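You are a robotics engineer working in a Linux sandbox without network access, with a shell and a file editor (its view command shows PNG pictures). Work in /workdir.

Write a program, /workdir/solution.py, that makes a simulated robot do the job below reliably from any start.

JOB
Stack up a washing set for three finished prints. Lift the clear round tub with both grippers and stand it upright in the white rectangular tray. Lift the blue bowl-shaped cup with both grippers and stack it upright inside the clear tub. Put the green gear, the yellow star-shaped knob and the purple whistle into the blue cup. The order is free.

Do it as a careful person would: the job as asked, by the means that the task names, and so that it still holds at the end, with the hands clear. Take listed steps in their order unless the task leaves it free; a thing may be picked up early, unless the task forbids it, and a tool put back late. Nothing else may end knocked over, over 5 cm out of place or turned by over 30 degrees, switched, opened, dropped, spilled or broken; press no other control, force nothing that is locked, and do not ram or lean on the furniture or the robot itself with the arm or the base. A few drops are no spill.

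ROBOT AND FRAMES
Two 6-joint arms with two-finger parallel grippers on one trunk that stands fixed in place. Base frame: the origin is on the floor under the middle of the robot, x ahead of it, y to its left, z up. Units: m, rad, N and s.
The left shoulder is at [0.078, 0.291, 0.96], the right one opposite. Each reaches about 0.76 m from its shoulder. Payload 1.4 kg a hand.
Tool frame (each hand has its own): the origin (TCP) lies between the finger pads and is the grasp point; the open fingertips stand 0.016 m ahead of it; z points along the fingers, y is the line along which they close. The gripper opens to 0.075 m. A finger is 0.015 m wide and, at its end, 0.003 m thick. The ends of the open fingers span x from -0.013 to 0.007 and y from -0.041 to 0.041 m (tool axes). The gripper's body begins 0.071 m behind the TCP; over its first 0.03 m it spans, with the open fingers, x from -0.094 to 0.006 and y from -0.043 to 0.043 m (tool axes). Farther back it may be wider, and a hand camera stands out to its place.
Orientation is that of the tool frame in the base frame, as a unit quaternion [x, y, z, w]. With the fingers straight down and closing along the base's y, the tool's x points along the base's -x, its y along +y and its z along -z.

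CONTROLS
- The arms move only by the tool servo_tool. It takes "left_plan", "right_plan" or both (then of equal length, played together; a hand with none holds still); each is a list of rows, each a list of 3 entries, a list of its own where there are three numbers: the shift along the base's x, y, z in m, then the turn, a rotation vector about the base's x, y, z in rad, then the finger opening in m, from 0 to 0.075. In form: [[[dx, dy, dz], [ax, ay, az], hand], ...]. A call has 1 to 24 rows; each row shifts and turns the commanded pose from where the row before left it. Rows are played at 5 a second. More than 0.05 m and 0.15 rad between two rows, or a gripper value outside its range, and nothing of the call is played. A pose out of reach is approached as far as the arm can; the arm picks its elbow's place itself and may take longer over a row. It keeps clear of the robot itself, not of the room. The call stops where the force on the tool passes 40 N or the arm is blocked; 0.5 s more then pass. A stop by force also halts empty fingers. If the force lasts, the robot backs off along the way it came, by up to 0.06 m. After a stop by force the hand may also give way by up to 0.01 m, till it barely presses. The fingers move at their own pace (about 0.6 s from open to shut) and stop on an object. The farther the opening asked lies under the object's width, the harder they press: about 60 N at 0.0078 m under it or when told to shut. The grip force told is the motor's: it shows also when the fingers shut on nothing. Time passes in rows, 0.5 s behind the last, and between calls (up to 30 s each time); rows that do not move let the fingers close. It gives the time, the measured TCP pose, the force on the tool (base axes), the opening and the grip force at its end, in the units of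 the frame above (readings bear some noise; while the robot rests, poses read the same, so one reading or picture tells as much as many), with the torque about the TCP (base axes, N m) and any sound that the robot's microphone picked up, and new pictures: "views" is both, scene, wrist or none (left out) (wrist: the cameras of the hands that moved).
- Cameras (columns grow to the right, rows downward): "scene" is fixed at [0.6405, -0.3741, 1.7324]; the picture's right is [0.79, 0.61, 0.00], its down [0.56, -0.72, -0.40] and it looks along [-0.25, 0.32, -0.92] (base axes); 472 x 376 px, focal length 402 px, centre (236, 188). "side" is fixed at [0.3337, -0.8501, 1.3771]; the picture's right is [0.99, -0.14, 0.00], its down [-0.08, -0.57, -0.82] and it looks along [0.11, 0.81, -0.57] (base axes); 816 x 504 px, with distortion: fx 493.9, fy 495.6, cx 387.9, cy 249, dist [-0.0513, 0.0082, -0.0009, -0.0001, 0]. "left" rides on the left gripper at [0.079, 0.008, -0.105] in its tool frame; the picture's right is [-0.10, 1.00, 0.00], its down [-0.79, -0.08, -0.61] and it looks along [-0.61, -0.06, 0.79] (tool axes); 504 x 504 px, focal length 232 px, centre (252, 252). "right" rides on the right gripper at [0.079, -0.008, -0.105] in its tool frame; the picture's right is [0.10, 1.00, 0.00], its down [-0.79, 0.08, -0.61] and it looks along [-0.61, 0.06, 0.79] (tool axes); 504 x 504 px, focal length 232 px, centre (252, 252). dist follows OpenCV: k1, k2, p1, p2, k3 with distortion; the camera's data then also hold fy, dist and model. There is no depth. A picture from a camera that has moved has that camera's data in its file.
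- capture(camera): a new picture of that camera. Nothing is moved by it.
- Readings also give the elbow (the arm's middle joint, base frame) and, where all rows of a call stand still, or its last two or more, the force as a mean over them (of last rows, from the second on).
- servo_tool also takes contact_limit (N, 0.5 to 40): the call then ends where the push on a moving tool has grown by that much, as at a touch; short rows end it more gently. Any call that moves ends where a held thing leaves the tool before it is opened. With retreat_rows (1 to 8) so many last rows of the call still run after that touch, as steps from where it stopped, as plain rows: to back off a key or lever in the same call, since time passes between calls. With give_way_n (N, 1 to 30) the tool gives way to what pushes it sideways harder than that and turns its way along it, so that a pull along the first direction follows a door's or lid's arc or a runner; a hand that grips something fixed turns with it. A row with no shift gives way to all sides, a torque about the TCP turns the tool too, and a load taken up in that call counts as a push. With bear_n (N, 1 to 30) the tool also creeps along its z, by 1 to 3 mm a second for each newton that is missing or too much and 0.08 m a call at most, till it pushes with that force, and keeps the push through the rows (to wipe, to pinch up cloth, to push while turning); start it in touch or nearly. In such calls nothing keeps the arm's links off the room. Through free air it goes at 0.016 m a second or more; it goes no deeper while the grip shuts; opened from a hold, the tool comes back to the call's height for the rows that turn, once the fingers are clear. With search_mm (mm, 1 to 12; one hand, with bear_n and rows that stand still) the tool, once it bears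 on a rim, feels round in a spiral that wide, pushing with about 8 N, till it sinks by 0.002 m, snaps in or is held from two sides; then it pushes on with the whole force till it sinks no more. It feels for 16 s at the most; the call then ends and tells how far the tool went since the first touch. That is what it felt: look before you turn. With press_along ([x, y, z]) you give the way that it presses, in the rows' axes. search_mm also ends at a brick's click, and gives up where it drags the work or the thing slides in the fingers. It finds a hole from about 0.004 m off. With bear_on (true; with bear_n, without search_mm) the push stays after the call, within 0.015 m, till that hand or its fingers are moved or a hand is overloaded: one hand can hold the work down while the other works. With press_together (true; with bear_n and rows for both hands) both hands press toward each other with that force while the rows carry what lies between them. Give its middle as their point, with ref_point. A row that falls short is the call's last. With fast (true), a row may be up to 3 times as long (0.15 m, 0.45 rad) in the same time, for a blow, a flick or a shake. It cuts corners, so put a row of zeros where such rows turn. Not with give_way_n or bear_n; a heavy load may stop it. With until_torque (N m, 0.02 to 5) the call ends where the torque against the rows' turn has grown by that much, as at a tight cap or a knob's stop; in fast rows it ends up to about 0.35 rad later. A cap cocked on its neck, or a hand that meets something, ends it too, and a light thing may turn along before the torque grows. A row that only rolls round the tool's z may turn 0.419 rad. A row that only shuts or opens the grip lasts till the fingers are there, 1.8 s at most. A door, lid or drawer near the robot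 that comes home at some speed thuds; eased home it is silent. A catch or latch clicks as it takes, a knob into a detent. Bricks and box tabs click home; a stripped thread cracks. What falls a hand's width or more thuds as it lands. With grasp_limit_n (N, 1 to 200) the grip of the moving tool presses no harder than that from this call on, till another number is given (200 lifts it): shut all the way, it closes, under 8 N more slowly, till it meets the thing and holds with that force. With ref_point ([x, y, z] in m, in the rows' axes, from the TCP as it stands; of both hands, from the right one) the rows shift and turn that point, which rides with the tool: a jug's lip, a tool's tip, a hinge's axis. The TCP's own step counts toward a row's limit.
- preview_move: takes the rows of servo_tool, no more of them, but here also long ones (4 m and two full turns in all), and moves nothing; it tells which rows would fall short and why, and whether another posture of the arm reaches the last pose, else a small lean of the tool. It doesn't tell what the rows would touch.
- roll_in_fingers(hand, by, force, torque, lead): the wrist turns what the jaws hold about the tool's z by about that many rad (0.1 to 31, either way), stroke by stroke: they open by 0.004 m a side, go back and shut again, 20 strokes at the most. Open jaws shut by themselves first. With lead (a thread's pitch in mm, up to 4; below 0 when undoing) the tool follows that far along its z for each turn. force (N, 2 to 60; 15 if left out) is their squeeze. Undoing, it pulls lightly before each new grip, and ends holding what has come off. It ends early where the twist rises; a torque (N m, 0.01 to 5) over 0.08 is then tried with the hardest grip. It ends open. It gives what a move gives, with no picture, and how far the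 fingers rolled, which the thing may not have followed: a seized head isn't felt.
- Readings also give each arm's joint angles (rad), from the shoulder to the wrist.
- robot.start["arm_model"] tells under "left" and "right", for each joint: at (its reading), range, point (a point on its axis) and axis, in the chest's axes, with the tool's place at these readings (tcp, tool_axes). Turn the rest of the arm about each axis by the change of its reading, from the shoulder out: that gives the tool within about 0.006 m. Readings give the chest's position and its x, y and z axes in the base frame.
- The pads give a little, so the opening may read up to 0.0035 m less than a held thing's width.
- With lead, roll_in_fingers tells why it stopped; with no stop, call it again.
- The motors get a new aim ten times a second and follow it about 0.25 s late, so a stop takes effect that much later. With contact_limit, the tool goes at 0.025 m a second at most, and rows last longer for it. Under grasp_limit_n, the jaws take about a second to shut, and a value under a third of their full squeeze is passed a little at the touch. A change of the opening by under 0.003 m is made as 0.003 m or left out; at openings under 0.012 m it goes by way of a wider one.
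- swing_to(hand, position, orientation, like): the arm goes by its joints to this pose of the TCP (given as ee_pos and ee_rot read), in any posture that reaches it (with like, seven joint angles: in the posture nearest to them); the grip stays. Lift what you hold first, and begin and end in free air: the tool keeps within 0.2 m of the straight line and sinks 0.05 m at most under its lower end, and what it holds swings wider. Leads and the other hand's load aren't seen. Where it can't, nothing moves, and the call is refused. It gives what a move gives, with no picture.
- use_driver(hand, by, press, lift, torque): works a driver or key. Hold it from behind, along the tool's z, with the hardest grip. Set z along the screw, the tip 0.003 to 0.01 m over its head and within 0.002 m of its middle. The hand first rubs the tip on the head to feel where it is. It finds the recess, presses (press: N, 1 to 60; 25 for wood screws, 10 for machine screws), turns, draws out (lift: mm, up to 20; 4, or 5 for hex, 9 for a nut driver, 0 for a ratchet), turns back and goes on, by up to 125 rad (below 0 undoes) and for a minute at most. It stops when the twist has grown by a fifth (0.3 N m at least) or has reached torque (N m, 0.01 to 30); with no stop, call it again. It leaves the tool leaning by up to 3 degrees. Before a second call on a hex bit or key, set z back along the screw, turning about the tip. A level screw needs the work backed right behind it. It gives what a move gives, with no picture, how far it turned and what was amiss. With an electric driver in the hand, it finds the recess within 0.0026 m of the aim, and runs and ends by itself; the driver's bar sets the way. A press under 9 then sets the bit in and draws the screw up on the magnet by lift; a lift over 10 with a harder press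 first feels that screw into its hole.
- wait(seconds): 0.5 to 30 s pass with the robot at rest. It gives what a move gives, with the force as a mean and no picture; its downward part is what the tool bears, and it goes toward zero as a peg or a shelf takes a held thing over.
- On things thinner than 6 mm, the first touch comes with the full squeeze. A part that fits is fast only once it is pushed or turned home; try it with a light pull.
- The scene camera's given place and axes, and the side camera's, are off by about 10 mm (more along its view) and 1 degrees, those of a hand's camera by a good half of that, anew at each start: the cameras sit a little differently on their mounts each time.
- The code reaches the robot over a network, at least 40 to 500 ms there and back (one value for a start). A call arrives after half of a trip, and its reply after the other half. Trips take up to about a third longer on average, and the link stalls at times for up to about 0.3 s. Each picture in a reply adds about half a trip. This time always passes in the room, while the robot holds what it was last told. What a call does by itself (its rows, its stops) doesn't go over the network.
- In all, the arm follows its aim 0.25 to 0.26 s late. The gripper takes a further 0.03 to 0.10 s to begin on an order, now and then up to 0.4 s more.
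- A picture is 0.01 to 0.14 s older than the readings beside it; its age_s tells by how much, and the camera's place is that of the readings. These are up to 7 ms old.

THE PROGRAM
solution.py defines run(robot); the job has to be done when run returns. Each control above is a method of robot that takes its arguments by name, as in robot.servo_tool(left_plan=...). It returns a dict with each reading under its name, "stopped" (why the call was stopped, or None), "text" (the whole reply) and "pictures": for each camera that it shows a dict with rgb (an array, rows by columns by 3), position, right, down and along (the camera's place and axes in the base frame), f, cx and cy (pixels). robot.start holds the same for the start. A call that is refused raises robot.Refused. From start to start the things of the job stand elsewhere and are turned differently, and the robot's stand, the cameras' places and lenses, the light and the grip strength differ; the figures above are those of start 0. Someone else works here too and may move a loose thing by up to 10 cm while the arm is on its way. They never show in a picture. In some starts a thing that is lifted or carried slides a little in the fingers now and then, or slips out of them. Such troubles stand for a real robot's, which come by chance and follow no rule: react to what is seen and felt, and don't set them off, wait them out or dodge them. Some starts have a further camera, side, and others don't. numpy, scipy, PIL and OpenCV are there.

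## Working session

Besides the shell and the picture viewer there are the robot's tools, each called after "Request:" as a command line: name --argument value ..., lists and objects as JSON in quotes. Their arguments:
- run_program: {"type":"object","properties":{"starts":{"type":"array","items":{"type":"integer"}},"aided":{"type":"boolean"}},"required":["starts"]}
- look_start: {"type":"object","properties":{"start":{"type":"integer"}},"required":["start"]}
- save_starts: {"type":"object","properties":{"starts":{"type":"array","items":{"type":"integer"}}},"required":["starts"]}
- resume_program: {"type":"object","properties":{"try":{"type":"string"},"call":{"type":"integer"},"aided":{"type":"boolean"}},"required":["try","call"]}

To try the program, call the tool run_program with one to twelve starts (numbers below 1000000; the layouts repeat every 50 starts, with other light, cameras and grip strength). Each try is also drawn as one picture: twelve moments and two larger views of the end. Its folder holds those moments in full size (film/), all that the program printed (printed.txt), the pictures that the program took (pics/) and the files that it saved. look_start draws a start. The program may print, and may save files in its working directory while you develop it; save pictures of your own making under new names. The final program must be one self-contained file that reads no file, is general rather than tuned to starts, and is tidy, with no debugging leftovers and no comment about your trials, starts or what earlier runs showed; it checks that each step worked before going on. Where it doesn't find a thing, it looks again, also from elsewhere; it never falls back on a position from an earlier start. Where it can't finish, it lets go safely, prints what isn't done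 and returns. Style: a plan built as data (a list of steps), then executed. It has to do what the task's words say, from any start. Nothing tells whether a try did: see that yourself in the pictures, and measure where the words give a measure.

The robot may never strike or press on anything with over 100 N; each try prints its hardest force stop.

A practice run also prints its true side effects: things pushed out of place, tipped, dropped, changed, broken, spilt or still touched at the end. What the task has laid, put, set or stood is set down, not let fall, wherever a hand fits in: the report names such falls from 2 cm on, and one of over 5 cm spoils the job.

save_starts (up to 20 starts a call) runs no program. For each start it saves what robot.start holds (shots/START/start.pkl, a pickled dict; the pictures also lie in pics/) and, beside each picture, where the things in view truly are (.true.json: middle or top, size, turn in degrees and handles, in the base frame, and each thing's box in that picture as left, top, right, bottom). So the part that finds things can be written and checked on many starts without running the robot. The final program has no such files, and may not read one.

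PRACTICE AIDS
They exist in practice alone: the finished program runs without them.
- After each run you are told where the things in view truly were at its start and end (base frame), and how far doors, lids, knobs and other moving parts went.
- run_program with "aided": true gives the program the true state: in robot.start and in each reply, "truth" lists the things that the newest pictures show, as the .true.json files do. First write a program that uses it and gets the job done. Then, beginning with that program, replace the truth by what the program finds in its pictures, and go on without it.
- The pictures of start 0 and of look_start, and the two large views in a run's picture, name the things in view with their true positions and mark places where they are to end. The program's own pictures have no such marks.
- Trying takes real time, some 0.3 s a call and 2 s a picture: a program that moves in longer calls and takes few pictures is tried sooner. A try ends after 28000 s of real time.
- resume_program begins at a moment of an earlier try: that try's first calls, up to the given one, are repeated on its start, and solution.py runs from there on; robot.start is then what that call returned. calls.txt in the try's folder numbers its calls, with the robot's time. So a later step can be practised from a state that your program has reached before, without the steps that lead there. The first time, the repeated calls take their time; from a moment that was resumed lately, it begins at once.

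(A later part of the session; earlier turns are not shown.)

```bash
cd /workdir && cat src/p3_model.py
```

```text
# ---------------------------------------------------------------- what the robot believes

PLAUSIBLE, CERTAIN = 0.5, 0.68  # the quality of a sighting where a thing is expected, and elsewhere
FARTHEST_MOVE = 0.17
JOINT_OFFSET = deg([1.0, 2.0, 3.0, 3.0, 2.5, 3.0])
JOINT_PLAY = deg([0.1, 0.17, 0.17, 0.25, 0.25, 0.25])  # the part of the offsets that changes with posture
UNPLACED = np.diag([0.1, 0.1, 1.0]) ** 2


class Model:
    """A Kalman filter over the scene camera's error, the joints' offsets and the things' places."""

    def __init__(self, start):
        sizes = {"scene": 6, **{key: 6 for hand in SIDE for key in (hand, hand + " play")}, **dict.fromkeys(THINGS, 3)}
        ends = np.cumsum(list(sizes.values()))
        self.slots = {key: slice(end - sizes[key], end) for key, end in zip(sizes, ends)}
        self.mean = np.zeros(ends[-1])
        self.covariance = np.diag(np.concatenate([[0.01, 0.01, 0.014], deg([0.7] * 3), *[JOINT_OFFSET, JOINT_PLAY] * 2,
                                                  *[np.sqrt(np.diag(UNPLACED))] * len(THINGS)]) ** 2)
        self.scene = Camera.of(start["pictures"]["scene"])
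        self.mounts, self.posture = {}, {}
        for hand in SIDE:
            self.posture[hand] = np.delete(start[hand + "_joint angles"], 2)
            position, axes = forward(hand, self.posture[hand])
            self.mounts[hand] = Camera.of(start["pictures"][hand]).riding_on(-axes.T @ position, axes.T)
            self.expect_true_fingertips(hand)
        self.known = set()
        self.bench = Bench(level(0.0), WORKSPACE[0, 0], np.ones((1, 1)))

    def expect_true_fingertips(self, hand):
        """The offsets turn the hand by degrees, yet move its fingertips by millimetres only."""
        q = inverse(hand, np.array([0.42, 0.2 * SIDE[hand], 0.85]), attitude(0.0, deg(12)))[0]
        slopes = (forward(hand, q + 1e-5 * np.eye(6))[0] - forward(hand, q)[0]).T / 1e-5 @ self.selector(hand)
        shared = self.covariance @ slopes.T
        self.covariance -= shared @ np.linalg.solve(slopes @ shared + 0.0035 ** 2 * np.eye(3), shared.T)

    def selector(self, key):
        """The matrix that takes a camera's error, or a thing's place, from the state."""
        rows = np.eye(len(self.mean))
        return rows[self.slots[key]] + (rows[self.slots[key + " play"]] if key in SIDE else 0)

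    def joint_error(self, hand):
        return self.mean[self.slots[hand]] + self.mean[self.slots[hand + " play"]]

    def place(self, name):
        return self.mean[self.slots[name]].copy()

    def camera(self, source, error=None):
        error = self.selector(source) @ self.mean if error is None else error
        if source == "scene":
            return self.scene.nudged(error)
        return self.mounts[source].riding_on(*forward(source, self.posture[source] + error))

    def relocate(self, name, place):
        """Forget where a thing was: it is now somewhere about this place."""
        slot = self.slots[name]
        self.mean[slot] = place
        self.covariance[slot, :] = self.covariance[:, slot] = 0
        self.covariance[slot, slot] = UNPLACED

    def forget(self, name):
        self.known.discard(name)

    def take_posture(self, hand, joints):
        """What was learned about the joints' play fades as the arm goes elsewhere."""
        kept, slot = np.exp(-norm(joints - self.posture[hand]) / 0.8), self.slots[hand + " play"]
        self.posture[hand] = joints
        self.mean[slot] *= kept
        self.covariance[slot, :] *= kept
        self.covariance[:, slot] *= kept
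        self.covariance[slot, slot] += (1 - kept ** 2) * np.diag(JOINT_PLAY ** 2)

    def weigh(self, source, sightings):
        """The state and its covariance after these sightings, and how surprising they were."""
        select = np.vstack([self.selector(key) for key in (source, *sightings)])
        mean, covariance = select @ self.mean, select @ self.covariance @ select.T

        def misfit(estimate):
            camera = self.camera(source, estimate[:6])
            parts = [sighting.misfit(camera, place)
                     for sighting, place in zip(sightings.values(), estimate[6:].reshape(-1, 3))]
            # In the coarse scene picture an outline's size tells nothing about its distance.
            return np.concatenate([part - part.mean() * (source == "scene") for part in parts])

        start = np.concatenate([mean[:6], *[sighting.place for sighting in sightings.values()]])
        periods = np.array([THINGS[name].period for name in sightings])
        start[8::3] = mean[8::3] + wrap(start[8::3] - mean[8::3], periods)
        estimate, spread, residuals = fit(misfit, mean, covariance, start, scales=(30, 8, 3, 1.5, 1.5))
        information = np.linalg.inv(covariance)
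        gain = self.covariance @ select.T @ information
        surprise = (estimate - mean) @ information @ (estimate - mean) + loss(residuals) - loss(misfit(start))
        return self.mean + gain @ (estimate - mean), self.covariance - gain @ (covariance - spread) @ gain.T, surprise

    def update(self, source, sightings):
        """Take sightings in and return those accepted; a thing that clearly shows elsewhere has been moved."""
        steady = {name: sighting for name, sighting in sightings.items() if name in self.known}
        while steady and self.weigh(source, steady)[2] > 20 + 6 * len(steady):
            def surprise_without(name):
                others = {other: sighting for other, sighting in steady.items() if other != name}
                return self.weigh(source, others)[2] if others else 0

            del steady[min(steady, key=surprise_without)]
        fresh = {name: sighting for name, sighting in sightings.items()
                 if name not in steady and sighting.quality > CERTAIN}
        for name, sighting in fresh.items():
            self.relocate(name, sighting.place)
        accepted = steady | fresh
        if accepted:
            self.mean, self.covariance, _ = self.weigh(source, accepted)
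            self.known.update(accepted)
        return set(accepted)

    def observe(self, source, picture, wanted):
        """Find the wanted things in a picture and learn from them; returns the names of those found."""
        def best(name, candidates):
            credible = [found for found in candidates if found and found.quality > PLAUSIBLE
                        and (source == "scene" or camera.depth(foot(found.place)) < 0.5)
                        and (name not in self.known or norm((found.place - self.place(name))[:2]) < FARTHEST_MOVE)
                        and self.bench.from_clutter(found.place) > 0]
            return {name: max(credible, key=lambda found: found.quality)} if credible else {}

        def rim(name, places):
            return best(name, [trace_rim(picture, camera, name, place) for place in places])

        def patch(name, outlines):
            return best(name, [match_patch(picture, camera, name, outline) for outline in outlines if name in wanted])

        camera = self.camera(source)
        patches = patch("cup", picture.patches("cup"))
        mouth = cup_mouth(picture, camera, patches["cup"].place if patches else self.place("cup"))
        for name in PRINTS:
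            patches |= patch(name, [outline for outline in picture.patches(name) if sample(mouth, outline, 0).mean() < 0.5])
        found = self.update(source, patches)

        camera, rims = self.camera(source), {}
        for name in RIMS:
            if name in wanted:
                expected = [self.place(name)] if name in self.known else []
                rims |= rim(name, expected)
                if (source == "scene" or not expected) and not (name in rims and rims[name].quality > CERTAIN):
                    rims |= rim(name, expected + likely_rims(picture, camera, name))
        return found | self.update(source, rims)
```

```bash
cd /workdir && cat src/p4_planning.py
```

```text
# ---------------------------------------------------------------- planning a move
# A station is where a move has a thing: x, y and z of its foot, and the turn since it was gripped.

TEAMS = {"one": (("left",), ("right",)), "both": (("left", "right"),)}
HOVER = 0.06
CLUTTER_HEIGHT = 0.065
PINCH_DEPTH, PINCH_OPENING = 0.011, 0.028
WRISTS_APART = 0.158
DROP_IN_OPENING = 0.010
EASY_COST, SLIDE_COST, WORST_COST = 9.0, 4.0, 120.0


@dataclass(frozen=True)
class Vessel:
    """How a vessel is pinched, and what it takes in."""
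    wall: float
    floor: float
    leans: tuple  # outward leans of a pinch, the wall's own slope first
    easy_reach: float  # from a shoulder, for putting something into it


VESSELS = {"cup": Vessel(0.002, 0.003, deg([7, 12, 15]), 0.56),
           "tub": Vessel(0.002, 0.002, deg([3, 7]), 0.58),
           "tray": Vessel(0.005, 0.003, deg([0]), 0.68)}


@dataclass(frozen=True)
class Handle:
    """The part by which a print is taken, and how high it is set down on those before it."""
    middle: np.ndarray
    width: float
    pile: float


HANDLES = {"gear": Handle(0.009 * UP, 0.018, 0.0), "whistle": Handle(WHISTLE_BODY + 0.004 * UP, 0.024, 0.016),
           "knob": Handle(0.014 * UP, 0.016, 0.03)}


@dataclass(frozen=True)
class Grips:
    """Tool poses about a thing's foot, one or many, and how awkward each is."""
    offsets: np.ndarray
    axes: np.ndarray
    cost: np.ndarray

    def __getitem__(self, index):
        return Grips(self.offsets[index], self.axes[index], self.cost[index])

    def at(self, station):
        spin = about(2, station[..., 3])
        return station[..., :3] + (spin @ self.offsets[..., None])[..., 0], spin @ self.axes

    def points(self, station, opening):
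        positions, axes = self.at(station)
        return positions[..., None, :] + hand_points(opening) @ np.swapaxes(axes, -1, -2)


@dataclass(frozen=True)
class Move:
    """A thing's way in the hands: carried with its foot at a height, or slid if that is None."""
    name: str
    grips: dict
    start: np.ndarray
    goal: np.ndarray
    height: float
    into: str
    cost: float

    def poses(self, station):
        return {hand: grip.at(station) for hand, grip in self.grips.items()}

    def station(self, hand, position, axes):
        """Where the thing is when this hand holds it in that pose."""
        spin = turn_between(self.grips[hand].axes, axes)[2]
        return np.r_[position - about(2, spin) @ self.grips[hand].offsets, spin]


def raised(station, by):
    return station + [0, 0, by, 0]


def at_height(station, height):
    return raised(station, height - station[2])


def shortfall(value, wanted, unit):
    return (np.maximum(wanted - value, 0) / unit) ** 2


def combinations(*values):
    return [grid.ravel() for grid in np.meshgrid(*values, indexing="ij")]


def outside(name, place, points):
    """The level distance of points from a thing's outline, below zero within it."""
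    offsets = points[..., :2] - place[:2]
    if name != "tray":
        return norm(offsets) - THINGS[name].radius
    excess = np.abs(offsets @ about(2, place[2])[:2, :2]) - TRAY_HALF
    return norm(np.maximum(excess, 0)) + np.minimum(excess.max(-1), 0)


def outline(name, place):
    """Points all round a thing, about its foot."""
    if name == "tray":
        return np.vstack([RIMS[name].points, THINGS[name].corners[:4]]) * [1, 1, 0] @ about(2, place[2]).T
    return ring(THINGS[name].radius, 0, 20)


def approach_opening(name):
    return HANDLES[name].width + 0.024 if name in HANDLES else PINCH_OPENING


def release_opening(name):
    return HANDLES[name].width + 0.008 if name in HANDLES else DROP_IN_OPENING if name == "cup" else PINCH_OPENING


def grips_at(corners, headings, tilts, leans, cost):
    """Grips that have the fingertips' lowest corner at these points."""
    axes = attitude(headings, tilts, leans)
    return Grips(corners - axes @ TIP_CORNER, axes, cost + ((tilts - deg(18)) / deg(25)) ** 2)


def print_grips(name, yaw):
    headings, tilts = combinations(deg(np.arange(-180, 180, 10)), deg(np.arange(5, 46, 5)))
    askew = wrap(headings - yaw, np.pi) if name == "whistle" else 0 * headings
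    corners = about(2, yaw) @ HANDLES[name].middle - 0.007 * (1 - tilts / deg(45))[:, None] * level(headings)
    return grips_at(corners, headings, tilts, 0 * tilts, (askew / deg(25)) ** 2)[np.abs(askew) < deg(46)]


def pinches(points, headings, sides, tilts, leans, cost):
    """Grips on a wall at these points of its rim; a side of 1 has the vessel to the hand's right."""
    corners = points - PINCH_DEPTH * UP + (0.013 * tilts / deg(60) - 0.008)[:, None] * level(headings)
    return grips_at(corners, headings, tilts, -sides * leans, cost)


def round_pinches(name, sides, leans, skews=(0.0,)):
    """Grips along a round rim. A skewed one reaches farther, and draws the vessel in line as it shuts."""
    thing = THINGS[name]
    headings, sides, tilts, lean, skews = combinations(deg(np.arange(-90, 91, 7.5)), sides, deg(np.arange(10, 69, 5)),
                                                       leans, skews)
    points = (thing.radius - 0.0015) * level(headings + sides * (np.pi / 2 + skews)) + thing.height * UP
    return pinches(points, headings, sides, tilts, lean, ((lean - leans[0]) / deg(8)) ** 2 + (skews / deg(8)) ** 2)


def tray_pinches(yaw, pull):
    """Grips on the tray's walls; those are best that pull along a line through its middle."""
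    rim = RIMS["tray"]
    index, sides, tilts = combinations(np.flatnonzero(np.arange(48) % 12 % 11), (-1, 1), deg(np.arange(5, 36, 10)))
    points, outward = (vectors[index] @ about(2, yaw).T for vectors in (rim.points, rim.outward))
    lever = dot(points, level(heading_of(pull) + np.pi / 2))
    return pinches(points - VESSELS["tray"].wall / 2 * outward, heading_of(outward) - sides * np.pi / 2, sides, tilts,
                   0 * tilts, (lever / 0.04) ** 2)


def pair_costs(left, right):
    """For each two pinches on a round rim, how ill they suit each other."""
    wrists = [grips.offsets - grips.axes @ WRIST_TO_TCP for grips in (left, right)]
    apart = norm(wrists[0][:, None] - wrists[1])
    headings = [heading_of(np.cross(grips.axes[..., 1], UP)) for grips in (left, right)]
    toe_in = (headings[1] - headings[0][:, None]) / 2
    return np.where((apart > WRISTS_APART) & (toe_in > deg(7)) & (toe_in < deg(31)), (toe_in / deg(20)) ** 2, np.inf)


class Planner:
    """Finds moves among things that stand at these places."""

    def __init__(self, model, places):
        self.model, self.places = model, places

    def supposing(self, name, point):
        """The planner for the layout in which this thing, and all in it, stands at that point."""
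        shift = np.r_[point[:2] - self.places[name][:2], 0]
        return Planner(self.model, self.places | {other: self.places[other] + shift for other in self.load(name)})

    def around(self, name, point):
        """The vessels in which this thing would stand at that point."""
        return [vessel for vessel in VESSELS if THINGS[vessel].radius > THINGS[name].radius
                and outside(vessel, self.places[vessel], point) < -0.75 * THINGS[name].radius]

    def load(self, name):
        """This thing and those that stand in it."""
        return [name] + [other for other, place in self.places.items() if name in self.around(other, place)]

    def station(self, name, point, spin=0.0):
        return np.r_[point[:2], BENCH + sum(VESSELS[vessel].floor for vessel in self.around(name, point)), spin]

    def room(self, points, without):
        """The distance of points from the clutter and from all things but some."""
        heights = points[..., 2] - BENCH
        return np.min([np.maximum(self.model.bench.from_clutter(points), heights - CLUTTER_HEIGHT)]
                      + [np.maximum(outside(name, place, points), heights - THINGS[name].height)
                         for name, place in self.places.items() if name not in without], axis=0)

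    def headroom(self, points, vessels):
        """How far a hand has to be raised for its points to clear these vessels' rims."""
        depths = [np.where(outside(name, self.places[name], points) < -VESSELS[name].wall, 0,
                           BENCH + THINGS[name].height - points[..., 2]) for name in vessels]
        return np.max([0 * points[..., 2]] + depths, axis=(0, -1))

    def strain(self, hand, poses):
        """How near to its limits the arm comes in these poses."""
        q, slack = inverse(hand, *poses)
        q = q - self.model.joint_error(hand)
        margin = np.minimum(q - JOINT_MIN, JOINT_MAX - q).min(-1)
        cost = shortfall(slack, 0.025, 0.012) + shortfall(slack, 0.012, 0.004) + shortfall(margin, 0.2, 0.15)
        return np.where((slack > 0.003) & (q[..., 2] > FOREARM_BEND + deg(8)) & (margin > 0.04), cost, np.inf)

    def carrying_height(self, name, start, goal):
        way, near = np.linspace(start[:3], goal[:3], 12), 0.16 if name in PRINTS else THINGS[name].radius + 0.02
        heights = [THINGS[other].height for other, place in self.places.items()
                   if other not in self.load(name) and outside(other, place, way).min() < near]
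        return BENCH + 0.022 + max(heights + [CLUTTER_HEIGHT * (self.model.bench.from_clutter(way).min() < near)])

    def rate(self, hand, grips, name, start, goal, height):
        """The cost of each grip for a move, and how far above its goal it has to let go."""
        if height is None:
            stations = np.linspace(start, goal, 4)
            passed = [*stations, raised(start, HOVER), raised(goal, 0.03)]
        else:
            stations = [start, goal]
            passed = [*stations, raised(start, HOVER), at_height(start, height), at_height(goal, height)]
        cost, drop = grips.cost + sum(self.strain(hand, grips.at(station)) for station in passed), 0 * grips.cost
        able = np.isfinite(cost)
        if able.any():
            for station in stations:
                vessels = self.around(name, station)
                points = grips[able].points(station, approach_opening(name) if station is start else release_opening(name))
                without = vessels + ([name] if np.array_equal(station, start) else self.load(name))
                drop[able] = self.headroom(points, vessels)
                room = self.room(points, without).min(-1)
                cost[able] += np.where(room < -0.002, np.inf, shortfall(room, 0.014, 0.004))
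                cost += (drop / (0.001 if station is start else 0.012)) ** 2 + np.maximum(drop - 0.015, 0) / 0.0007
        return cost, drop

    def best_move(self, name, grips, teams, start, goals, into=None, slide=False):
        """The cheapest move to one of the goals, by one of the teams of hands, or None."""
        moves = []
        pairs = pair_costs(grips["left"], grips["right"]) if len(teams[0]) == 2 else 0.0
        for goal, team in itertools.product(goals, teams):
            height = None if slide else self.carrying_height(name, start, goal)
            costs, drops = zip(*(self.rate(hand, grips[hand], name, start, goal, height) for hand in team))
            total = sum(np.ix_(*costs)) + pairs + (goal[3] / deg(60)) ** 2
            chosen = np.unravel_index(total.argmin(), total.shape)
            moves.append(Move(name, {hand: grips[hand][index] for hand, index in zip(team, chosen)}, start,
                              raised(goal, max(drop[index] for drop, index in zip(drops, chosen))), height, into,
                              total.min()))
        return min((move for move in moves if move.cost < WORST_COST), key=lambda move: move.cost, default=None)

    def goals_in(self, name, into):
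        """Stations for a thing in a vessel: a little off its middle may suit the hands better."""
        place = self.places[into]
        ahead = level(heading_of(place))
        shifts = {"cup": [0 * ahead, 0.004 * ahead], "tub": [0 * ahead, 0.005 * ahead, 0.01 * ahead],
                  "tray": np.array([-0.035, 0, 0.035])[:, None] * level(place[2])}[into]
        spins = deg(np.arange(-90, 91, 22.5) if name in PRINTS else np.arange(-45, 31, 15))
        return [raised(self.station(name, foot(place) + shift, spin), HANDLES[name].pile if name in PRINTS else 0)
                for shift in shifts for spin in spins]

    def carry(self, name, into):
        """A print goes by one hand, the cup and the tub by both."""
        place = self.places[name]
        grips = {hand: print_grips(name, place[2]) if name in PRINTS else round_pinches(name, [side], VESSELS[name].leans)
                 for hand, side in SIDE.items()}
        return self.best_move(name, grips, teams_for(name), self.station(name, place), self.goals_in(name, into), into)

    def onward(self, move, station, into):
        """A new end for a carry that has got to this station: in a vessel, or with None on a free spot of the bench."""
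        goals = self.goals_in(move.name, into) if into else self.free_spots(move.name, station)
        return self.best_move(move.name, {hand: grip[None] for hand, grip in move.grips.items()},
                              [tuple(move.grips)], station, goals, into)

    def free_spots(self, name, near):
        spots = bench_grid(0.02, BENCH).reshape(-1, 3)
        spots = spots[(self.room(spots, self.load(name)) > THINGS[name].radius + 0.02) & self.well_on_bench(name, spots)]
        return [np.r_[spot, spin] for spot in spots[np.argsort(norm(spots - near[:3]))[:40]] for spin in (0, near[3])]

    def bring(self, name, point, spin=0.0):
        """One hand takes a thing to another point of the bench: a print is carried, a vessel slid."""
        place = self.places[name]
        grips = (print_grips(name, place[2]) if name in PRINTS
                 else tray_pinches(place[2], point[:2] - place[:2]) if name == "tray"
                 else round_pinches(name, (-1, 1), VESSELS[name].leans[:1], deg([0, 18, 33])))
        return self.best_move(name, dict.fromkeys(SIDE, grips), TEAMS["one"], self.station(name, place),
                              [self.station(name, point, spin)], slide=name in VESSELS)

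    def sites(self, name, without):
        """Where a thing stands, and the points to which a straight way over the bench is free."""
        here = foot(self.places[name])
        if self.around(name, here):
            return here[None]
        grid = bench_grid(0.015, BENCH).reshape(-1, 3)
        grid = grid[self.well_on_bench(name, grid) & (grid[:, 0] > 0.42) & (norm(grid - here) > 0.025)
                    & (np.max([reach(hand, grid) for hand in SIDE], axis=0) < 0.76)]
        ways = np.linspace(here, grid, 14)
        room = self.room(ways[:, :, None] + outline(name, self.places[name]), self.load(name) + without).min(-1)
        return np.vstack([here, grid[stays_clear(room, norm(ways - here))]])

    def well_on_bench(self, name, points):
        return self.model.bench.from_edge(points) > min(THINGS[name].radius + 0.025, 0.085)

    def arrangements(self, name, into):
        """Lists of slides after which the thing and the vessel are in easier reach, the most promising first."""
        def clear(start, end):
            """Whether the two keep apart as the one's offset from the other changes."""
            ways = np.linspace(start, end, 10)
            return stays_clear(outside(into, turned, ways) - THINGS[name].radius, norm(ways - ways[0]))

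        turned = self.places[into] * [0, 0, 1]
        inner, outer = self.sites(name, [into])[:, None], self.sites(into, [name])[None]
        now, then = inner[:1] - outer[:, :1], inner - outer
        inner_first = clear(now, inner - outer[:, :1]) & clear(inner - outer[:, :1], then)
        outer_first = clear(now, inner[:1] - outer) & clear(inner[:1] - outer, then)
        easy = VESSELS[into].easy_reach
        cost = np.min([sum(shortfall(easy - reach(hand, sites), 0, 0.04) for hand in team for sites in (inner, outer))
                       for team in teams_for(name)], axis=0)
        cost += shortfall(outside(into, turned, then) - THINGS[name].radius, 0.035, 0.012)
        for shift in (norm(inner - inner[:1]), norm(outer - outer[:, :1])):
            cost += (shift > 0) * (2.5 + 8 * shift)
        cost[~(inner_first | outer_first)] = np.inf
        while np.isfinite(cost.min()):
            row, column = np.unravel_index(cost.argmin(), cost.shape)
            slides = [(name, inner[row, 0])] * int(row > 0) + [(into, outer[0, column])] * int(column > 0)
            yield slides if inner_first[row, column] else slides[::-1]
            cost[(norm(inner - inner[row]) < 0.024) & (norm(outer - outer[:, column]) < 0.024)] = np.inf

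    def sequences(self, name, into):
        """Feasible lists of moves: some slides, then the carry into the vessel."""
        for slides in itertools.islice(self.arrangements(name, into), 25):
            planner, moves = self, []
            for slid, point in slides:
                moves.append(planner.bring(slid, point))
                planner = planner.supposing(slid, point)
            if slides and all(moves) and (carry := planner.carry(name, into)):
                yield moves + [carry]

    def next_move(self, name, into):
        """The carry into the vessel, or a slide that makes it easier; None if there is neither."""
        direct = self.carry(name, into)
        if direct and direct.cost < EASY_COST:
            return direct
        options = [[direct]] * bool(direct) + list(itertools.islice(self.sequences(name, into), 3))
        return min(options, key=lambda moves: sum(move.cost + SLIDE_COST for move in moves), default=[None])[0]


def teams_for(name):
    return TEAMS["one" if name in PRINTS else "both"]


def reach(hand, points):
    return norm((points - shoulder(hand))[..., :2])


def stays_clear(room, travelled):
    """Whether ways keep a margin to what is beside them, or gain it where they begin with less."""
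    return (room >= np.minimum(0.014, room[0] - 0.002 + 0.15 * travelled)).all(0)
```

```bash
cd /workdir && cat src/p5_motion.py src/p6_job.py
```

```text
# ---------------------------------------------------------------- moving the arms

JOINT_TRAIL = np.array([3.5, 13.0, 4.5, 3.5, 6.0, 6.0]) * 1e-3  # what friction holds each joint back by
TRAVEL_HEIGHT = BENCH + 0.12


class Setback(Exception):
    """A step did not go as planned; the robot looks again and makes a new attempt."""


def eased(count):
    """Fractions of a way that begin and end slowly."""
    t = np.linspace(0, 1, count + 1)
    return 0.4 * t + 0.6 * t * t * (3 - 2 * t)


class Arms:
    """Moves the hands through true poses; the model tells how the joint readings are off."""

    def __init__(self, robot, model):
        self.robot, self.model = robot, model
        self.reading = robot.start
        self.aim = {hand: self.read_pose(hand) for hand in SIDE}
        self.opening = {hand: FULL_GAP for hand in SIDE}

    def read_joints(self, hand):
        return np.delete(self.reading[hand + "_joint angles"], 2)

    def read_pose(self, hand):
        return (np.array(self.reading[hand + "_ee_pos"]),
                Rotation.from_quat(self.reading[hand + "_ee_rot"]).as_matrix())

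    def gap(self, hand):
        return self.reading[hand + "_finger_gap"]

    def joints(self, hand):
        return self.read_joints(hand) + self.model.joint_error(hand)

    def pose(self, hand):
        return forward(hand, self.joints(hand))

    def play(self, commands, rest=1, **options):
        """Play one commanded pose a row for each hand, then rows at rest."""
        count = max(len(poses) for poses in commands.values()) + rest
        for first in range(0, count, 24):
            plans = {}
            for hand, poses in commands.items():
                rows = plans[hand + "_plan"] = []
                for index in range(first, min(first + 24, count)):
                    pose = poses[index] if index < len(poses) else self.aim[hand]
                    rows.append([(pose[0] - self.aim[hand][0]).tolist(),
                                 turn_between(self.aim[hand][1], pose[1]).tolist(), float(self.opening[hand])])
                    self.aim[hand] = pose
            self.reading = self.robot.servo_tool(views="none", **plans, **options)
            if self.reading["stopped"] or "out of reach" in self.reading["text"]:
                self.aim.update({hand: self.read_pose(hand) for hand in commands})
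                raise Setback(self.reading["stopped"] or "a pose was out of reach")

    def follow(self, ways, pace, **options):
        """Follow ways, functions from 0..1 to true joint angles, at about this many metres a row."""
        def size(start, end):
            return max(norm(end[0] - start[0]) / 0.045, norm(turn_between(start[1], end[1])) / 0.135)

        def commands(hand, t):
            q = ways[hand](t) - self.model.joint_error(hand)
            lead = JOINT_TRAIL * np.tanh(np.diff(q, axis=0) / np.diff(t)[:, None] / 0.004)
            poses = [self.aim[hand]]
            for pose in zip(*forward(hand, q[1:] + lead)):
                parts = int(size(poses[-1], pose)) + 1
                poses += list(zip(*between(poses[-1], pose, np.arange(1, parts + 1) / parts)))
            return poses[1:]

        samples = [forward(hand, way(eased(20))) for hand, way in ways.items()]
        longest = max(max(norm(np.diff(positions, axis=0)).max(), norm(turn_between(axes[:-1], axes[1:])).max() / 3.5)
                      for positions, axes in samples)
        t = eased(int(20 * longest / pace) + 1)
        self.play({hand: commands(hand, t) for hand in ways}, **options)

    def swing(self, goals, pace=0.035, **options):
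        """Go to true joint angles, evenly in the joints."""
        def way(hand):
            start = self.joints(hand)
            return lambda t: start + t[:, None] * (goals[hand] - start)

        self.follow({hand: way(hand) for hand in goals}, pace, **options)

    def trace(self, ways, pace, **options):
        """Follow ways of true poses."""
        def way(hand):
            return lambda t: inverse(hand, *ways[hand](t))[0]

        self.follow({hand: way(hand) for hand in ways}, pace, **options)

    def line(self, goals, pace=0.015, **options):
        """Go straight to true poses."""
        def way(hand):
            start = self.pose(hand)
            return lambda t: between(start, goals[hand], t)

        self.trace({hand: way(hand) for hand in goals}, pace, **options)

    def travel(self, goals):
        """Go to true poses by a way over all that stands on the bench."""
        def vertically(ends):
            ends = {hand: end for hand, end in ends.items() if norm(end[0] - self.pose(hand)[0]) > 0.008}
            if ends:
                self.line(ends, pace=0.025)

        vertically({hand: self.aloft(hand, self.pose(hand)) for hand in goals})
        self.swing({hand: inverse(hand, *self.aloft(hand, goal))[0] for hand, goal in goals.items()})
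        vertically(goals)

    def rise(self, hands, by):
        self.line({hand: (self.pose(hand)[0] + by * UP, self.pose(hand)[1]) for hand in hands}, pace=0.008)

    def aloft(self, hand, pose):
        """The pose over this one in which the hand is clear of all things, drawn back if the arm is too short."""
        position, axes = pose
        position = position + UP * max(0, TRAVEL_HEIGHT - (position + hand_points(FULL_GAP) @ axes.T)[:, 2].min())
        slack = inverse(hand, position, axes)[1]
        return position - level(heading_of(position - shoulder(hand))) * max(0, 0.018 - slack), axes

    def settle(self, goals, within=0.0022, rounds=3):
        """Take out what friction and sag leave between the hands and their goals."""
        for _ in range(rounds):
            commands = {}
            for hand, goal in goals.items():
                if within < norm(goal[0] - self.pose(hand)[0]) < 0.02:
                    q = self.read_joints(hand)
                    miss = inverse(hand, *goal)[0] - self.joints(hand)
                    lead = inverse(hand, *self.aim[hand])[0] - q
                    taut = lead * np.sign(miss) > 0.5 * JOINT_TRAIL
                    lead = np.where(taut, lead, 0.8 * JOINT_TRAIL * np.tanh(miss / 0.002))
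                    commands[hand] = list(zip(*between(self.aim[hand], forward(hand, q + miss + lead), eased(2)[1:])))
            if not commands:
                break
            self.play(commands, rest=0)

    def grip(self, openings, **options):
        self.opening.update(openings)
        self.play({hand: [] for hand in openings}, rest=3, **options)


# ---------------------------------------------------------------- looking and handling

PARKED = {hand: (np.array([0.25, 0.33 * side, 1.0]), attitude(0.0, 0.0)) for hand, side in SIDE.items()}
CALIBRATION_VIEWS = [(hand, np.array([x, y * side, BENCH]))
                     for hand, side in SIDE.items() for x, y in ((0.5, 0.14), (0.44, -0.05))]
SEARCH_VIEWS = [(hand, np.array([x, y * side, BENCH]))
                for hand, side in SIDE.items() for x, y in ((0.45, 0.38), (0.56, 0.22), (0.5, 0.03))]
SQUEEZE = {"tray": 45, "tub": 30, "cup": 25, **dict.fromkeys(PRINTS, 25)}


class Job:
    """The robot's skills, and what it knows about the state of the work."""

    def __init__(self, robot):
        self.robot = robot
        self.model = Model(robot.start)
        self.arms = Arms(robot, self.model)
        self.ready = False
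        self.stowed = set()  # prints that lie in the cup
        self.lost = set(THINGS)
        self.nested = False  # the cup was last seen in the tub
        self.tray_home = None
        self.hidden_at = {}

    @property
    def planner(self):
        return Planner(self.model, {name: self.model.place(name) for name in THINGS if name in self.model.known})

    # -- looking

    def picture(self, source, held=None):
        """A new picture; held are points on what the hands carry."""
        rgb = self.robot.capture(camera=source)["pictures"][source]["rgb"]
        for hand in SIDE:
            self.model.take_posture(hand, self.arms.read_joints(hand))
        camera, hidden = self.model.camera(source), np.zeros(rgb.shape[:2], np.uint8)
        for hand in SIDE:
            cover_arm(hidden, camera, hand, self.arms.joints(hand), self.arms.gap(hand))
        if held is not None:
            fill_hull(hidden, camera.project(held))
        return Picture(rgb, hidden)

    def take_stock(self, source):
        """Look for what is lost; a print that is not on the bench may show in the cup. Returns the picture."""
        picture = self.picture(source)
        found = self.model.observe(source, picture, set(THINGS) - (set() if source == "scene" else self.stowed))
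        self.stowed -= found
        self.lost -= found
        for name in self.lost & set(PRINTS):
            if "cup" in found and share_in_cup(picture, self.model.camera(source), self.model.place("cup"), name) > 0.02:
                self.stowed.add(name)
                self.lost.remove(name)
                self.model.forget(name)
        # Against the white tray the clear tub hardly shows, but the cup that stands in it does.
        if "tub" in self.lost and self.nested and "cup" in found and "tray" not in self.lost:
            cup, tub = self.model.place("cup"), self.model.place("tub")
            if outside("tray", self.model.place("tray"), cup) < -THINGS["cup"].radius:
                self.model.relocate("tub", tub if norm((tub - cup)[:2]) < 0.016 else cup)
                self.lost.remove("tub")
        return picture

    def look_from_above(self, hand, point):
        self.park(OTHER[hand])
        heading = heading_of(point - shoulder(hand))
        position = shoulder(hand) + level(heading) * min(reach(hand, point), 0.5)
        self.arms.travel({hand: (position, attitude(heading, deg(20)))})
        self.take_stock(hand)

    def park(self, *hands):
        away = {hand: PARKED[hand] for hand in hands if norm(self.arms.pose(hand)[0] - PARKED[hand][0]) > 0.04}
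        if away:
            self.arms.travel(away)

    def survey(self, views=()):
        """Find all things from the scene camera, and look for those that it misses with the hands' cameras."""
        self.park(*SIDE)
        self.lost = set(THINGS) - self.stowed
        picture = self.take_stock("scene")
        for view in views:
            self.look_from_above(*view)
        last_seen = [foot(self.model.place(name)) for name in self.lost if self.model.place(name).any()]
        for view in [(min(SIDE, key=lambda hand: reach(hand, point)), point) for point in last_seen] + SEARCH_VIEWS:
            if self.lost:
                self.look_from_above(*view)
        self.park(*SIDE)
        if not self.lost:
            self.model.bench = map_bench(picture, self.model.camera("scene"), self.planner.places)
        if not self.lost & {"cup", "tub"}:
            self.nested = self.holds("cup", "tub")

    def prepare(self):
        """Measure each hand's camera against its fingers, then the arms against the things on the bench."""
        unmeasured = set(SIDE)
        for tilt, height in ((70, 1.08), (100, 1.16)):
            self.arms.travel({hand: (np.array([0.47, 0.26 * SIDE[hand], height]), attitude(0.0, deg(tilt)))
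                              for hand in SIDE})
            for hand in sorted(unmeasured):
                mount, quality = fit_mount(self.picture(hand), self.model.mounts[hand], self.arms.gap(hand))
                if quality > PLAUSIBLE:
                    self.model.mounts[hand] = mount
                    unmeasured.remove(hand)
            if not unmeasured:
                break
        self.arms.opening = dict.fromkeys(SIDE, PINCH_OPENING)
        self.survey(CALIBRATION_VIEWS)
        self.ready = True

    def confirm(self, name, move):
        """Look at a thing just before it is touched: the move's own thing, or with that in hand, its vessel."""
        held, wanted = None, set(THINGS) - self.stowed
        if name != move.name:
            station = self.station(move)
            held = placed(THINGS[move.name].corners, station[[0, 1, 3]] + self.model.place(move.name) * [0, 0, 1])
            held, wanted = held + (station[2] - BENCH) * UP, wanted - set(self.planner.load(move.name))
        found = set()
        for source in [*move.grips, "scene"]:
            if source != "scene" or name not in found:
                found |= self.model.observe(source, self.picture(source, held), wanted)
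        place = self.model.place(name)
        if name not in found and norm((self.hidden_at.get(name, np.inf) - place)[:2]) > 0.015:
            self.hidden_at[name] = place
            raise Setback(f"the {name} does not show where it was")

    # -- handling

    def put(self, name, into):
        """Make one move toward having this thing in that vessel."""
        if self.lost & {name, into}:
            raise Setback("not found: " + ", ".join(self.lost & {name, into}))
        self.perform(self.planner.next_move(name, into))

    def return_tray(self):
        if "tray" in self.lost:
            raise Setback("not found: tray")
        spin = wrap(self.tray_home[2] - self.model.place("tray")[2], np.pi)
        self.perform(self.planner.bring("tray", self.tray_home, spin))

    def perform(self, move):
        if move is None:
            raise Setback("no way within the arms' reach is free")
        move = self.approach(move)
        if move.name == "tray" and self.tray_home is None:
            self.tray_home = self.model.place("tray")
        try:
            self.arms.line(move.poses(move.start), pace=0.012)
            self.arms.settle(move.poses(move.start))
            self.arms.grip(dict.fromkeys(move.grips, 0.0), grasp_limit_n=SQUEEZE[move.name])
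            self.check_hold(move)
            if move.height is None:
                self.slide(move)
            else:
                self.carry(move)
        finally:
            self.let_go(move)

    def approach(self, move):
        """Bring the open hands over the thing; returns the move as it fits what they see from there."""
        planned = self.model.place(move.name)
        self.arms.opening.update(dict.fromkeys(move.grips, approach_opening(move.name)))
        self.arms.travel(move.poses(raised(move.start, HOVER)))
        self.confirm(move.name, move)
        change = self.model.place(move.name) - planned
        change[2] = wrap(change[2], THINGS[move.name].period) if THINGS[move.name].period >= np.pi else 0
        if norm(change[:2]) > 0.02 or abs(change[2]) > deg(15):
            raise Setback(f"the {move.name} has moved")
        move = replace(move, start=move.start + np.insert(change, 2, 0))
        self.arms.line(move.poses(raised(move.start, 0.6 * HOVER)), pace=0.01)
        return move

    def holding(self, move):
        """The grips of the move that have something between their fingers."""
        least = 0.4 * HANDLES[move.name].width if move.name in PRINTS else 0.0008
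        return {hand: grip for hand, grip in move.grips.items() if self.arms.gap(hand) > least}

    def check_hold(self, move):
        if len(self.holding(move)) < len(move.grips):
            raise Setback(f"the {move.name} is not held")

    def station(self, move):
        """Where the thing in hand is."""
        return np.mean([move.station(hand, *self.arms.pose(hand)) for hand in move.grips], axis=0)

    def shift(self, move, end, pace):
        """Take the thing in hand straight to a station."""
        def way(grip):
            return lambda t: grip.at(start + t[:, None] * (end - start))

        start = self.station(move)
        self.arms.trace({hand: way(grip) for hand, grip in move.grips.items()}, pace)
        self.check_hold(move)

    def record(self, move):
        """The thing, and all in it, has been taken to where the hands are."""
        station = self.station(move)
        change = np.r_[station[:2] - self.model.place(move.name)[:2], station[3] - move.start[3]]
        for name in self.planner.load(move.name):
            self.model.relocate(name, self.model.place(name) + change)

    def slide(self, move):
        try:
            self.shift(move, raised(move.goal, -0.002), pace=0.01)
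        finally:
            self.record(move)

    def carry(self, move):
        try:
            self.shift(move, at_height(move.start, move.height), pace=0.012)
            self.arms.settle(move.poses(at_height(move.start, move.height)), within=0.005)
            self.set_down(self.bring_over(move) if move.into else move)
        except Setback:
            self.put_aside(move)
            raise
        finally:
            self.record(move)
            if move.name in PRINTS:
                self.model.forget(move.name)

    def bring_over(self, move):
        """Carry the thing over its vessel; returns the move as it fits what the hands see from there."""
        for _ in range(3):
            planned = self.model.place(move.into)
            self.shift(move, at_height(move.goal, move.height), pace=0.018)
            self.confirm(move.into, move)
            change = (self.model.place(move.into) - planned)[:2]
            if norm(change) < 0.015:
                return replace(move, goal=move.goal + [*change, 0, 0])
            move = self.planner.onward(move, self.station(move), move.into)
            if move is None:
                break
        raise Setback("its vessel has moved")

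    def set_down(self, move):
        over, down = at_height(move.goal, move.height - 0.005), raised(move.goal, -0.002)
        self.shift(move, over, pace=0.012)
        self.arms.settle(move.poses(over))
        self.shift(move, down, pace=0.01)
        self.arms.settle(move.poses(down), within=0.004, rounds=1)
        if self.station(move)[2] > down[2] + 0.02:
            raise Setback(f"the {move.name} met something on its way down")

    def put_aside(self, move):
        """Set what is still held down on a free spot of the bench."""
        holding = self.holding(move)
        if holding:
            for hand in set(move.grips) - set(holding):
                self.arms.rise([hand], by=0.05)
                self.park(hand)
            move = replace(move, grips=holding)
            self.shift(move, at_height(self.station(move), move.height), pace=0.012)
            aside = self.planner.onward(move, self.station(move), None)
            self.set_down(aside or replace(move, goal=move.start))

    def let_go(self, move):
        self.arms.grip(dict.fromkeys(move.grips, release_opening(move.name)))
        self.arms.rise(move.grips, by=0.03)

    # -- what is done

    def holds(self, name, into):
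        return name in self.stowed or (not self.lost & {name, into} and name in self.planner.load(into)[1:])

    def tray_is_home(self):
        if self.tray_home is None:
            return True
        change = self.model.place("tray") - self.tray_home
        return "tray" not in self.lost and norm(change[:2]) < 0.02 and abs(wrap(change[2], np.pi)) < deg(12)


# ---------------------------------------------------------------- the plan

@dataclass(frozen=True)
class Step:
    """A part of the job: a test of whether it is done, and a skill that is repeated until it is."""
    words: str
    done: callable
    skill: callable
    arguments: tuple = ()


PLAN = [
    Step("calibrate and find the things", lambda job: job.ready, Job.prepare),
    Step("put the gear into the cup", Job.holds, Job.put, ("gear", "cup")),
    Step("put the whistle into the cup", Job.holds, Job.put, ("whistle", "cup")),
    Step("put the knob into the cup", Job.holds, Job.put, ("knob", "cup")),
    Step("stack the cup in the tub", Job.holds, Job.put, ("cup", "tub")),
    Step("stand the tub in the tray", Job.holds, Job.put, ("tub", "tray")),
    Step("slide the tray back to its place", Job.tray_is_home, Job.return_tray),
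]
MOVES_PER_STEP = 7


def run(robot):
    job = Job(robot)
    moves_left = dict.fromkeys(PLAN, MOVES_PER_STEP)

    def undone():
        return [step for step in PLAN if not step.done(job, *step.arguments)]

    while step := next((step for step in undone() if moves_left[step]), None):
        moves_left[step] -= 1
        for action in (lambda: step.skill(job, *step.arguments), job.survey):
            try:
                action()
            except (Setback, robot.Refused) as reason:
                print(f"{step.words}: {reason}")
    print("Not done: " + "; ".join(step.words for step in undone()) if undone() else "The washing set is stacked.")
```

```bash
cd /workdir && cat dev/rec.py dev/show.py dev/calls.py dev/rp.py; ls; ls runs 2>/dev/null | tail -30
```

```text
# ---- dev only
import pickle, time as _time
np.set_printoptions(precision=3,suppress=True,linewidth=170)
class Rec:
    def __init__(s,robot): s.r=robot; s.start=robot.start; s.Refused=robot.Refused; s.log=[('start',{},s.slim(robot.start))]
    def slim(s,r):
        r=dict(r); r['pictures']={c:{k:v for k,v in p.items() if k!='rgb'} for c,p in r.get('pictures',{}).items()}; return r
    def note(s,tag,**kw): s.log.append(('note:'+tag,kw,{}))
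    def __getattr__(s,n):
        def f(**kw):
            r=getattr(s.r,n)(**kw); s.log.append((n,kw,s.slim(r))); return r
        return f
def _desc(m):
    g=[]
    for h,G in m.grips.items():
        hd=heading_of(np.cross(G.axes[:,1],UP)); R=about(2,-hd)@G.axes
        g.append(f'{h[0]} h{np.degrees(hd):.0f} t{np.degrees(np.arcsin(R[0,2])):.0f} l{np.degrees(np.arcsin(R[2,1])):.0f}')
    return f"{'slide' if m.height is None else 'carry'} {m.name} {m.start[:2]}->{m.goal[:2]} z{(m.goal[2]-.75)*1000:.0f} T{np.degrees(m.goal[3]):.0f} {g} c{m.cost:.1f}"
_R=None
def _wrap(cls,name,before=None,after=None):
    f=getattr(cls,name)
    def g(s,*a,**k):
        if before: before(s,*a,**k)
        r=f(s,*a,**k)
        if after: after(s,r,*a,**k)
        return r
    setattr(cls,name,g)
_wrap(Job,'perform',lambda s,m:m and _R.note('move',text=_desc(m),name=m.name))
_wrap(Job,'let_go',lambda s,m,*a:(_R.note('release',name=m.name,hands=list(m.grips)),_PEEK and _R.capture(camera='scene'),_PEEK and _R.note('peek')))
_wrap(Job,'record',None,lambda s,r,m:_R.note('record',places={n:s.model.place(n) for n in s.planner.load(m.name)},name=m.name))
_wrap(Job,'survey',lambda s,*a:_R.note('survey'))
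_wrap(Job,'confirm',lambda s,n,*a:_R.note('confirm',name=n))
_wrap(Model,'observe',None,lambda s,r,src,pic,w:_R.note('seen',src=src,found=sorted(r),wanted=sorted(w),places={n:s.place(n) for n in s.known},mean=s.mean.copy(),mounts={h:(m.position,m.axes) for h,m in s.mounts.items()},hidden=np.packbits(pic.hidden>0)))
_wrap(Setback,'__init__',lambda s,why:_R.note('setback',why=why))
_PEEK=False
_run=run
def run(robot):
    global _R,_PEEK
    _R=Rec(robot); t=_time.process_time(); _PEEK='truth' in robot.start
    try: _run(_R)
    finally:
        pickle.dump(_R.log,open('log.pkl','wb')); print('cpu %.0f'%(_time.process_time()-t))
import sys,glob,pickle,numpy as np
sys.path[:0]=['/workdir/dev']
from data import NM
np.set_printoptions(precision=3,suppress=True,linewidth=170)
def show(run,lvl):
    log=pickle.load(open(run+'/log.pkl','rb')); T={}; call=0; rd=None; inv={v:k for k,v in NM.items()}; pics=0
    print('==',run)
    for i,(n,kw,r) in enumerate(log):
        for t in r.get('truth',[]):
            if 'centre' in t and t['name'] in inv: T[inv[t['name']]]=t
        if 'left_ee_pos' in r: rd=r
        if not n.startswith('note') and n!='start': call+=1
        if n=='note:move': print(call,f"{rd['time_s']:.0f}s",kw['text'])
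        if n=='note:setback': print(call,'  !!',kw['why'])
        if n=='note:release': rel=kw; gaps=[rd[h+'_finger_gap'] for h in kw['hands']]
        if n=='note:peek' and rel['name'] in T: t=T[rel['name']]; print(call,'     release at',t['centre'],'foot',round((t['foot_top_z'][0]-.75)*1000),'tilt',t['tilt'],'gap',gaps)
        if n=='note:confirm' and lvl>1: print(call,'   confirm',kw['name'])
        if n=='note:seen' and lvl>1:
            print(call,'      ',kw['src'],' '.join(f"{k[:3]}{np.round((kw['places'][k][:2]-T[k]['centre'][:2])*1000).astype(int) if k in T else ''}" for k in kw['found']),'MISS' if set(kw['wanted'])-set(kw['found']) else '',*sorted(set(kw['wanted'])-set(kw['found'])))
if __name__=='__main__':
    for run in sorted(glob.glob(f'/workdir/runs/{sys.argv[1]}*'),key=lambda s:int(s.split('start')[-1])): show(run,int(sys.argv[2]) if sys.argv[2:] else 1)
import sys,pickle,glob,numpy as np
np.set_printoptions(precision=3,suppress=True,linewidth=200)
log=pickle.load(open(glob.glob(f'/workdir/runs/{sys.argv[1]}')[0]+'/log.pkl','rb')); c=0
for n,kw,r in log[1:]:
    if n.startswith('note'): continue
    c+=1
    if int(sys.argv[2])<=c<=int(sys.argv[3]):
        if n!='servo_tool': print(c,n,kw); continue
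        print(c,r['time_s'],*[f"{h[0]} n{len(kw[h+'_plan'])} d{np.sum([x[0] for x in kw[h+'_plan']],0)} op{kw[h+'_plan'][-1][2]:.3f} at{np.array(r[h+'_ee_pos'])} gap{r[h+'_finger_gap']} F{r[h+'_grasp_force']} f{r[h+'_force']}" for h in('left','right') if h+'_plan' in kw],r['stopped'] or '',r.get('sound') or '')
import sys,glob,pickle,re,os,time
sys.path[:0]=['/workdir/dev']
from data import NM
exec(''.join(open(f'/workdir/src/{f}.py').read() for f in('p1_geometry','p2_vision','p3_model','p4_planning')))
np.set_printoptions(precision=1,suppress=True,linewidth=170)
def runs(pat): return sorted([r for p in pat.split(',') for r in glob.glob(f'/workdir/runs/{p}*')],key=lambda s:(s.split('/')[-1][:3],int(s.split('start')[-1])))
def events(run):
    """looks and records of a run, with the state logged after each look"""
    log=pickle.load(open(run+'/log.pkl','rb')); byc={}
    for f in sorted(glob.glob(run+'/pics/*.png')): byc.setdefault(re.search(r'_(\w+)\.png',os.path.basename(f)).group(1),[]).append(f)
    T={};call=0;last={};inv={v:k for k,v in NM.items()};tag='';out=[]
    for n,kw,r in log:
        if 'left_ee_pos' in r: rd=r
        for t in r.get('truth',[]):
            if 'centre' in t and t['name'] in inv: T[inv[t['name']]]=t
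        if not n.startswith('note') and n!='start': call+=1
        for c in r.get('pictures',{}): last[c]=byc[c].pop(0)
        if n=='note:survey': tag='survey'
        if n=='note:confirm': tag='confirm '+kw['name']
        if n=='note:record': out.append(dict(kind='record',**kw))
        if n=='note:seen': out.append(dict(kind='seen',call=call,tag=tag,file=last[kw['src']],reading=rd,truth=dict(T),**kw))
    return log[0][2],out
def picture(e):
    rgb=cv2.imread(e['file'])[:,:,::-1].copy(); P=Picture(rgb,np.zeros(rgb.shape[:2],np.uint8))
    P.hidden=np.unpackbits(e['hidden'])[:rgb.shape[0]*rgb.shape[1]].reshape(rgb.shape[:2]).astype(np.float32); return P
def logged(start,e):
    M=Model(start); M.mean=e['mean'].copy(); M.known=set(e['places'])
    for h in SIDE: M.posture[h]=np.delete(e['reading'][h+'_joint angles'],2); M.mounts[h]=replace(M.mounts[h],position=e['mounts'][h][0],axes=e['mounts'][h][1])
    return M
def draw(M,e,P,seen,k=2,dots=True):
    v=P.rgb[:,:,::-1].copy(); v[P.hidden>0]=v[P.hidden>0]*.8+[0,0,30]; v=cv2.resize(np.clip(v,0,255).astype(np.uint8),None,fx=k,fy=k,interpolation=cv2.INTER_CUBIC); c=M.camera(e['src'])
    for n in (set(e['wanted'])&M.known if dots else []):
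        pts=RIMS[n].points if n in('tub','tray') else THINGS[n].corners[::2]
        for u in c.project(placed(pts,M.place(n))): 
            if abs(u).max()<2000: cv2.circle(v,tuple(((u+.5)*k).astype(int).tolist()),1,(0,255,0) if n in seen else (0,0,255),-1)
    return v
def sheet(ims,cols,f='/workdir/v/a.png'):
    h,w=max(i.shape[0] for i in ims),max(i.shape[1] for i in ims); S=np.zeros((h*-(-len(ims)//cols),w*cols,3),np.uint8)
    for j,i in enumerate(ims): S[j//cols*h:j//cols*h+i.shape[0],j%cols*w:j%cols*w+i.shape[1]]=i
    cv2.imwrite(f,S)
def zoom(M,e,P,name,seen,size=480,dots=True,span=2.6):
    c=M.camera(e['src']); p=foot(M.place(name))+THINGS[name].height/2*UP; r=max(THINGS[name].radius,.04)*span*c.focal/max(c.depth(p),.05)
    k=int(np.clip(round(size/r),1,8)); v=draw(M,e,P,seen,k,dots); u=np.clip(c.project(p),0,P.rgb.shape[1::-1])*k
    v=cv2.getRectSubPix(v,(size,size),(float(u[0]),float(u[1]))); cv2.putText(v,f"{e['call']} {e['src']} {e['tag']}",(3,15),0,.5,(0,255,255),1); return v
if __name__=='__main__':
    ims=[]
    for a in sys.argv[1:]:
        pat,name,*calls=a.split(':'); start,E=events(runs(pat)[0])
        for cl in calls:
            e=[e for e in E if e.get('call')==int(cl.strip('n'))][0]; M=logged(start,e); P=picture(e)
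            ims.append(zoom(M,e,P,name,e['found'],dots='n' not in cl) if name!='all' else draw(M,e,P,e['found'],1))
    sheet(ims,min(4,len(ims)))
build.sh
crop.py
dev
mont.py
pics
runs
shots
solution.py
src
start0
tab.py
tile.py
v
003_start2
004_start1
005_start1
006_start1
007_start0
008_start1
008_start8
008_start9
009_start0
009_start3
010_start1
010_start12
010_start13
010_start17
010_start2
010_start4
010_start5
010_start6
010_start7
010_start9
011_start12
012_start1
013_start0
013_start1
013_start2
013_start3
013_start4
013_start5
013_start6
013_start7
```

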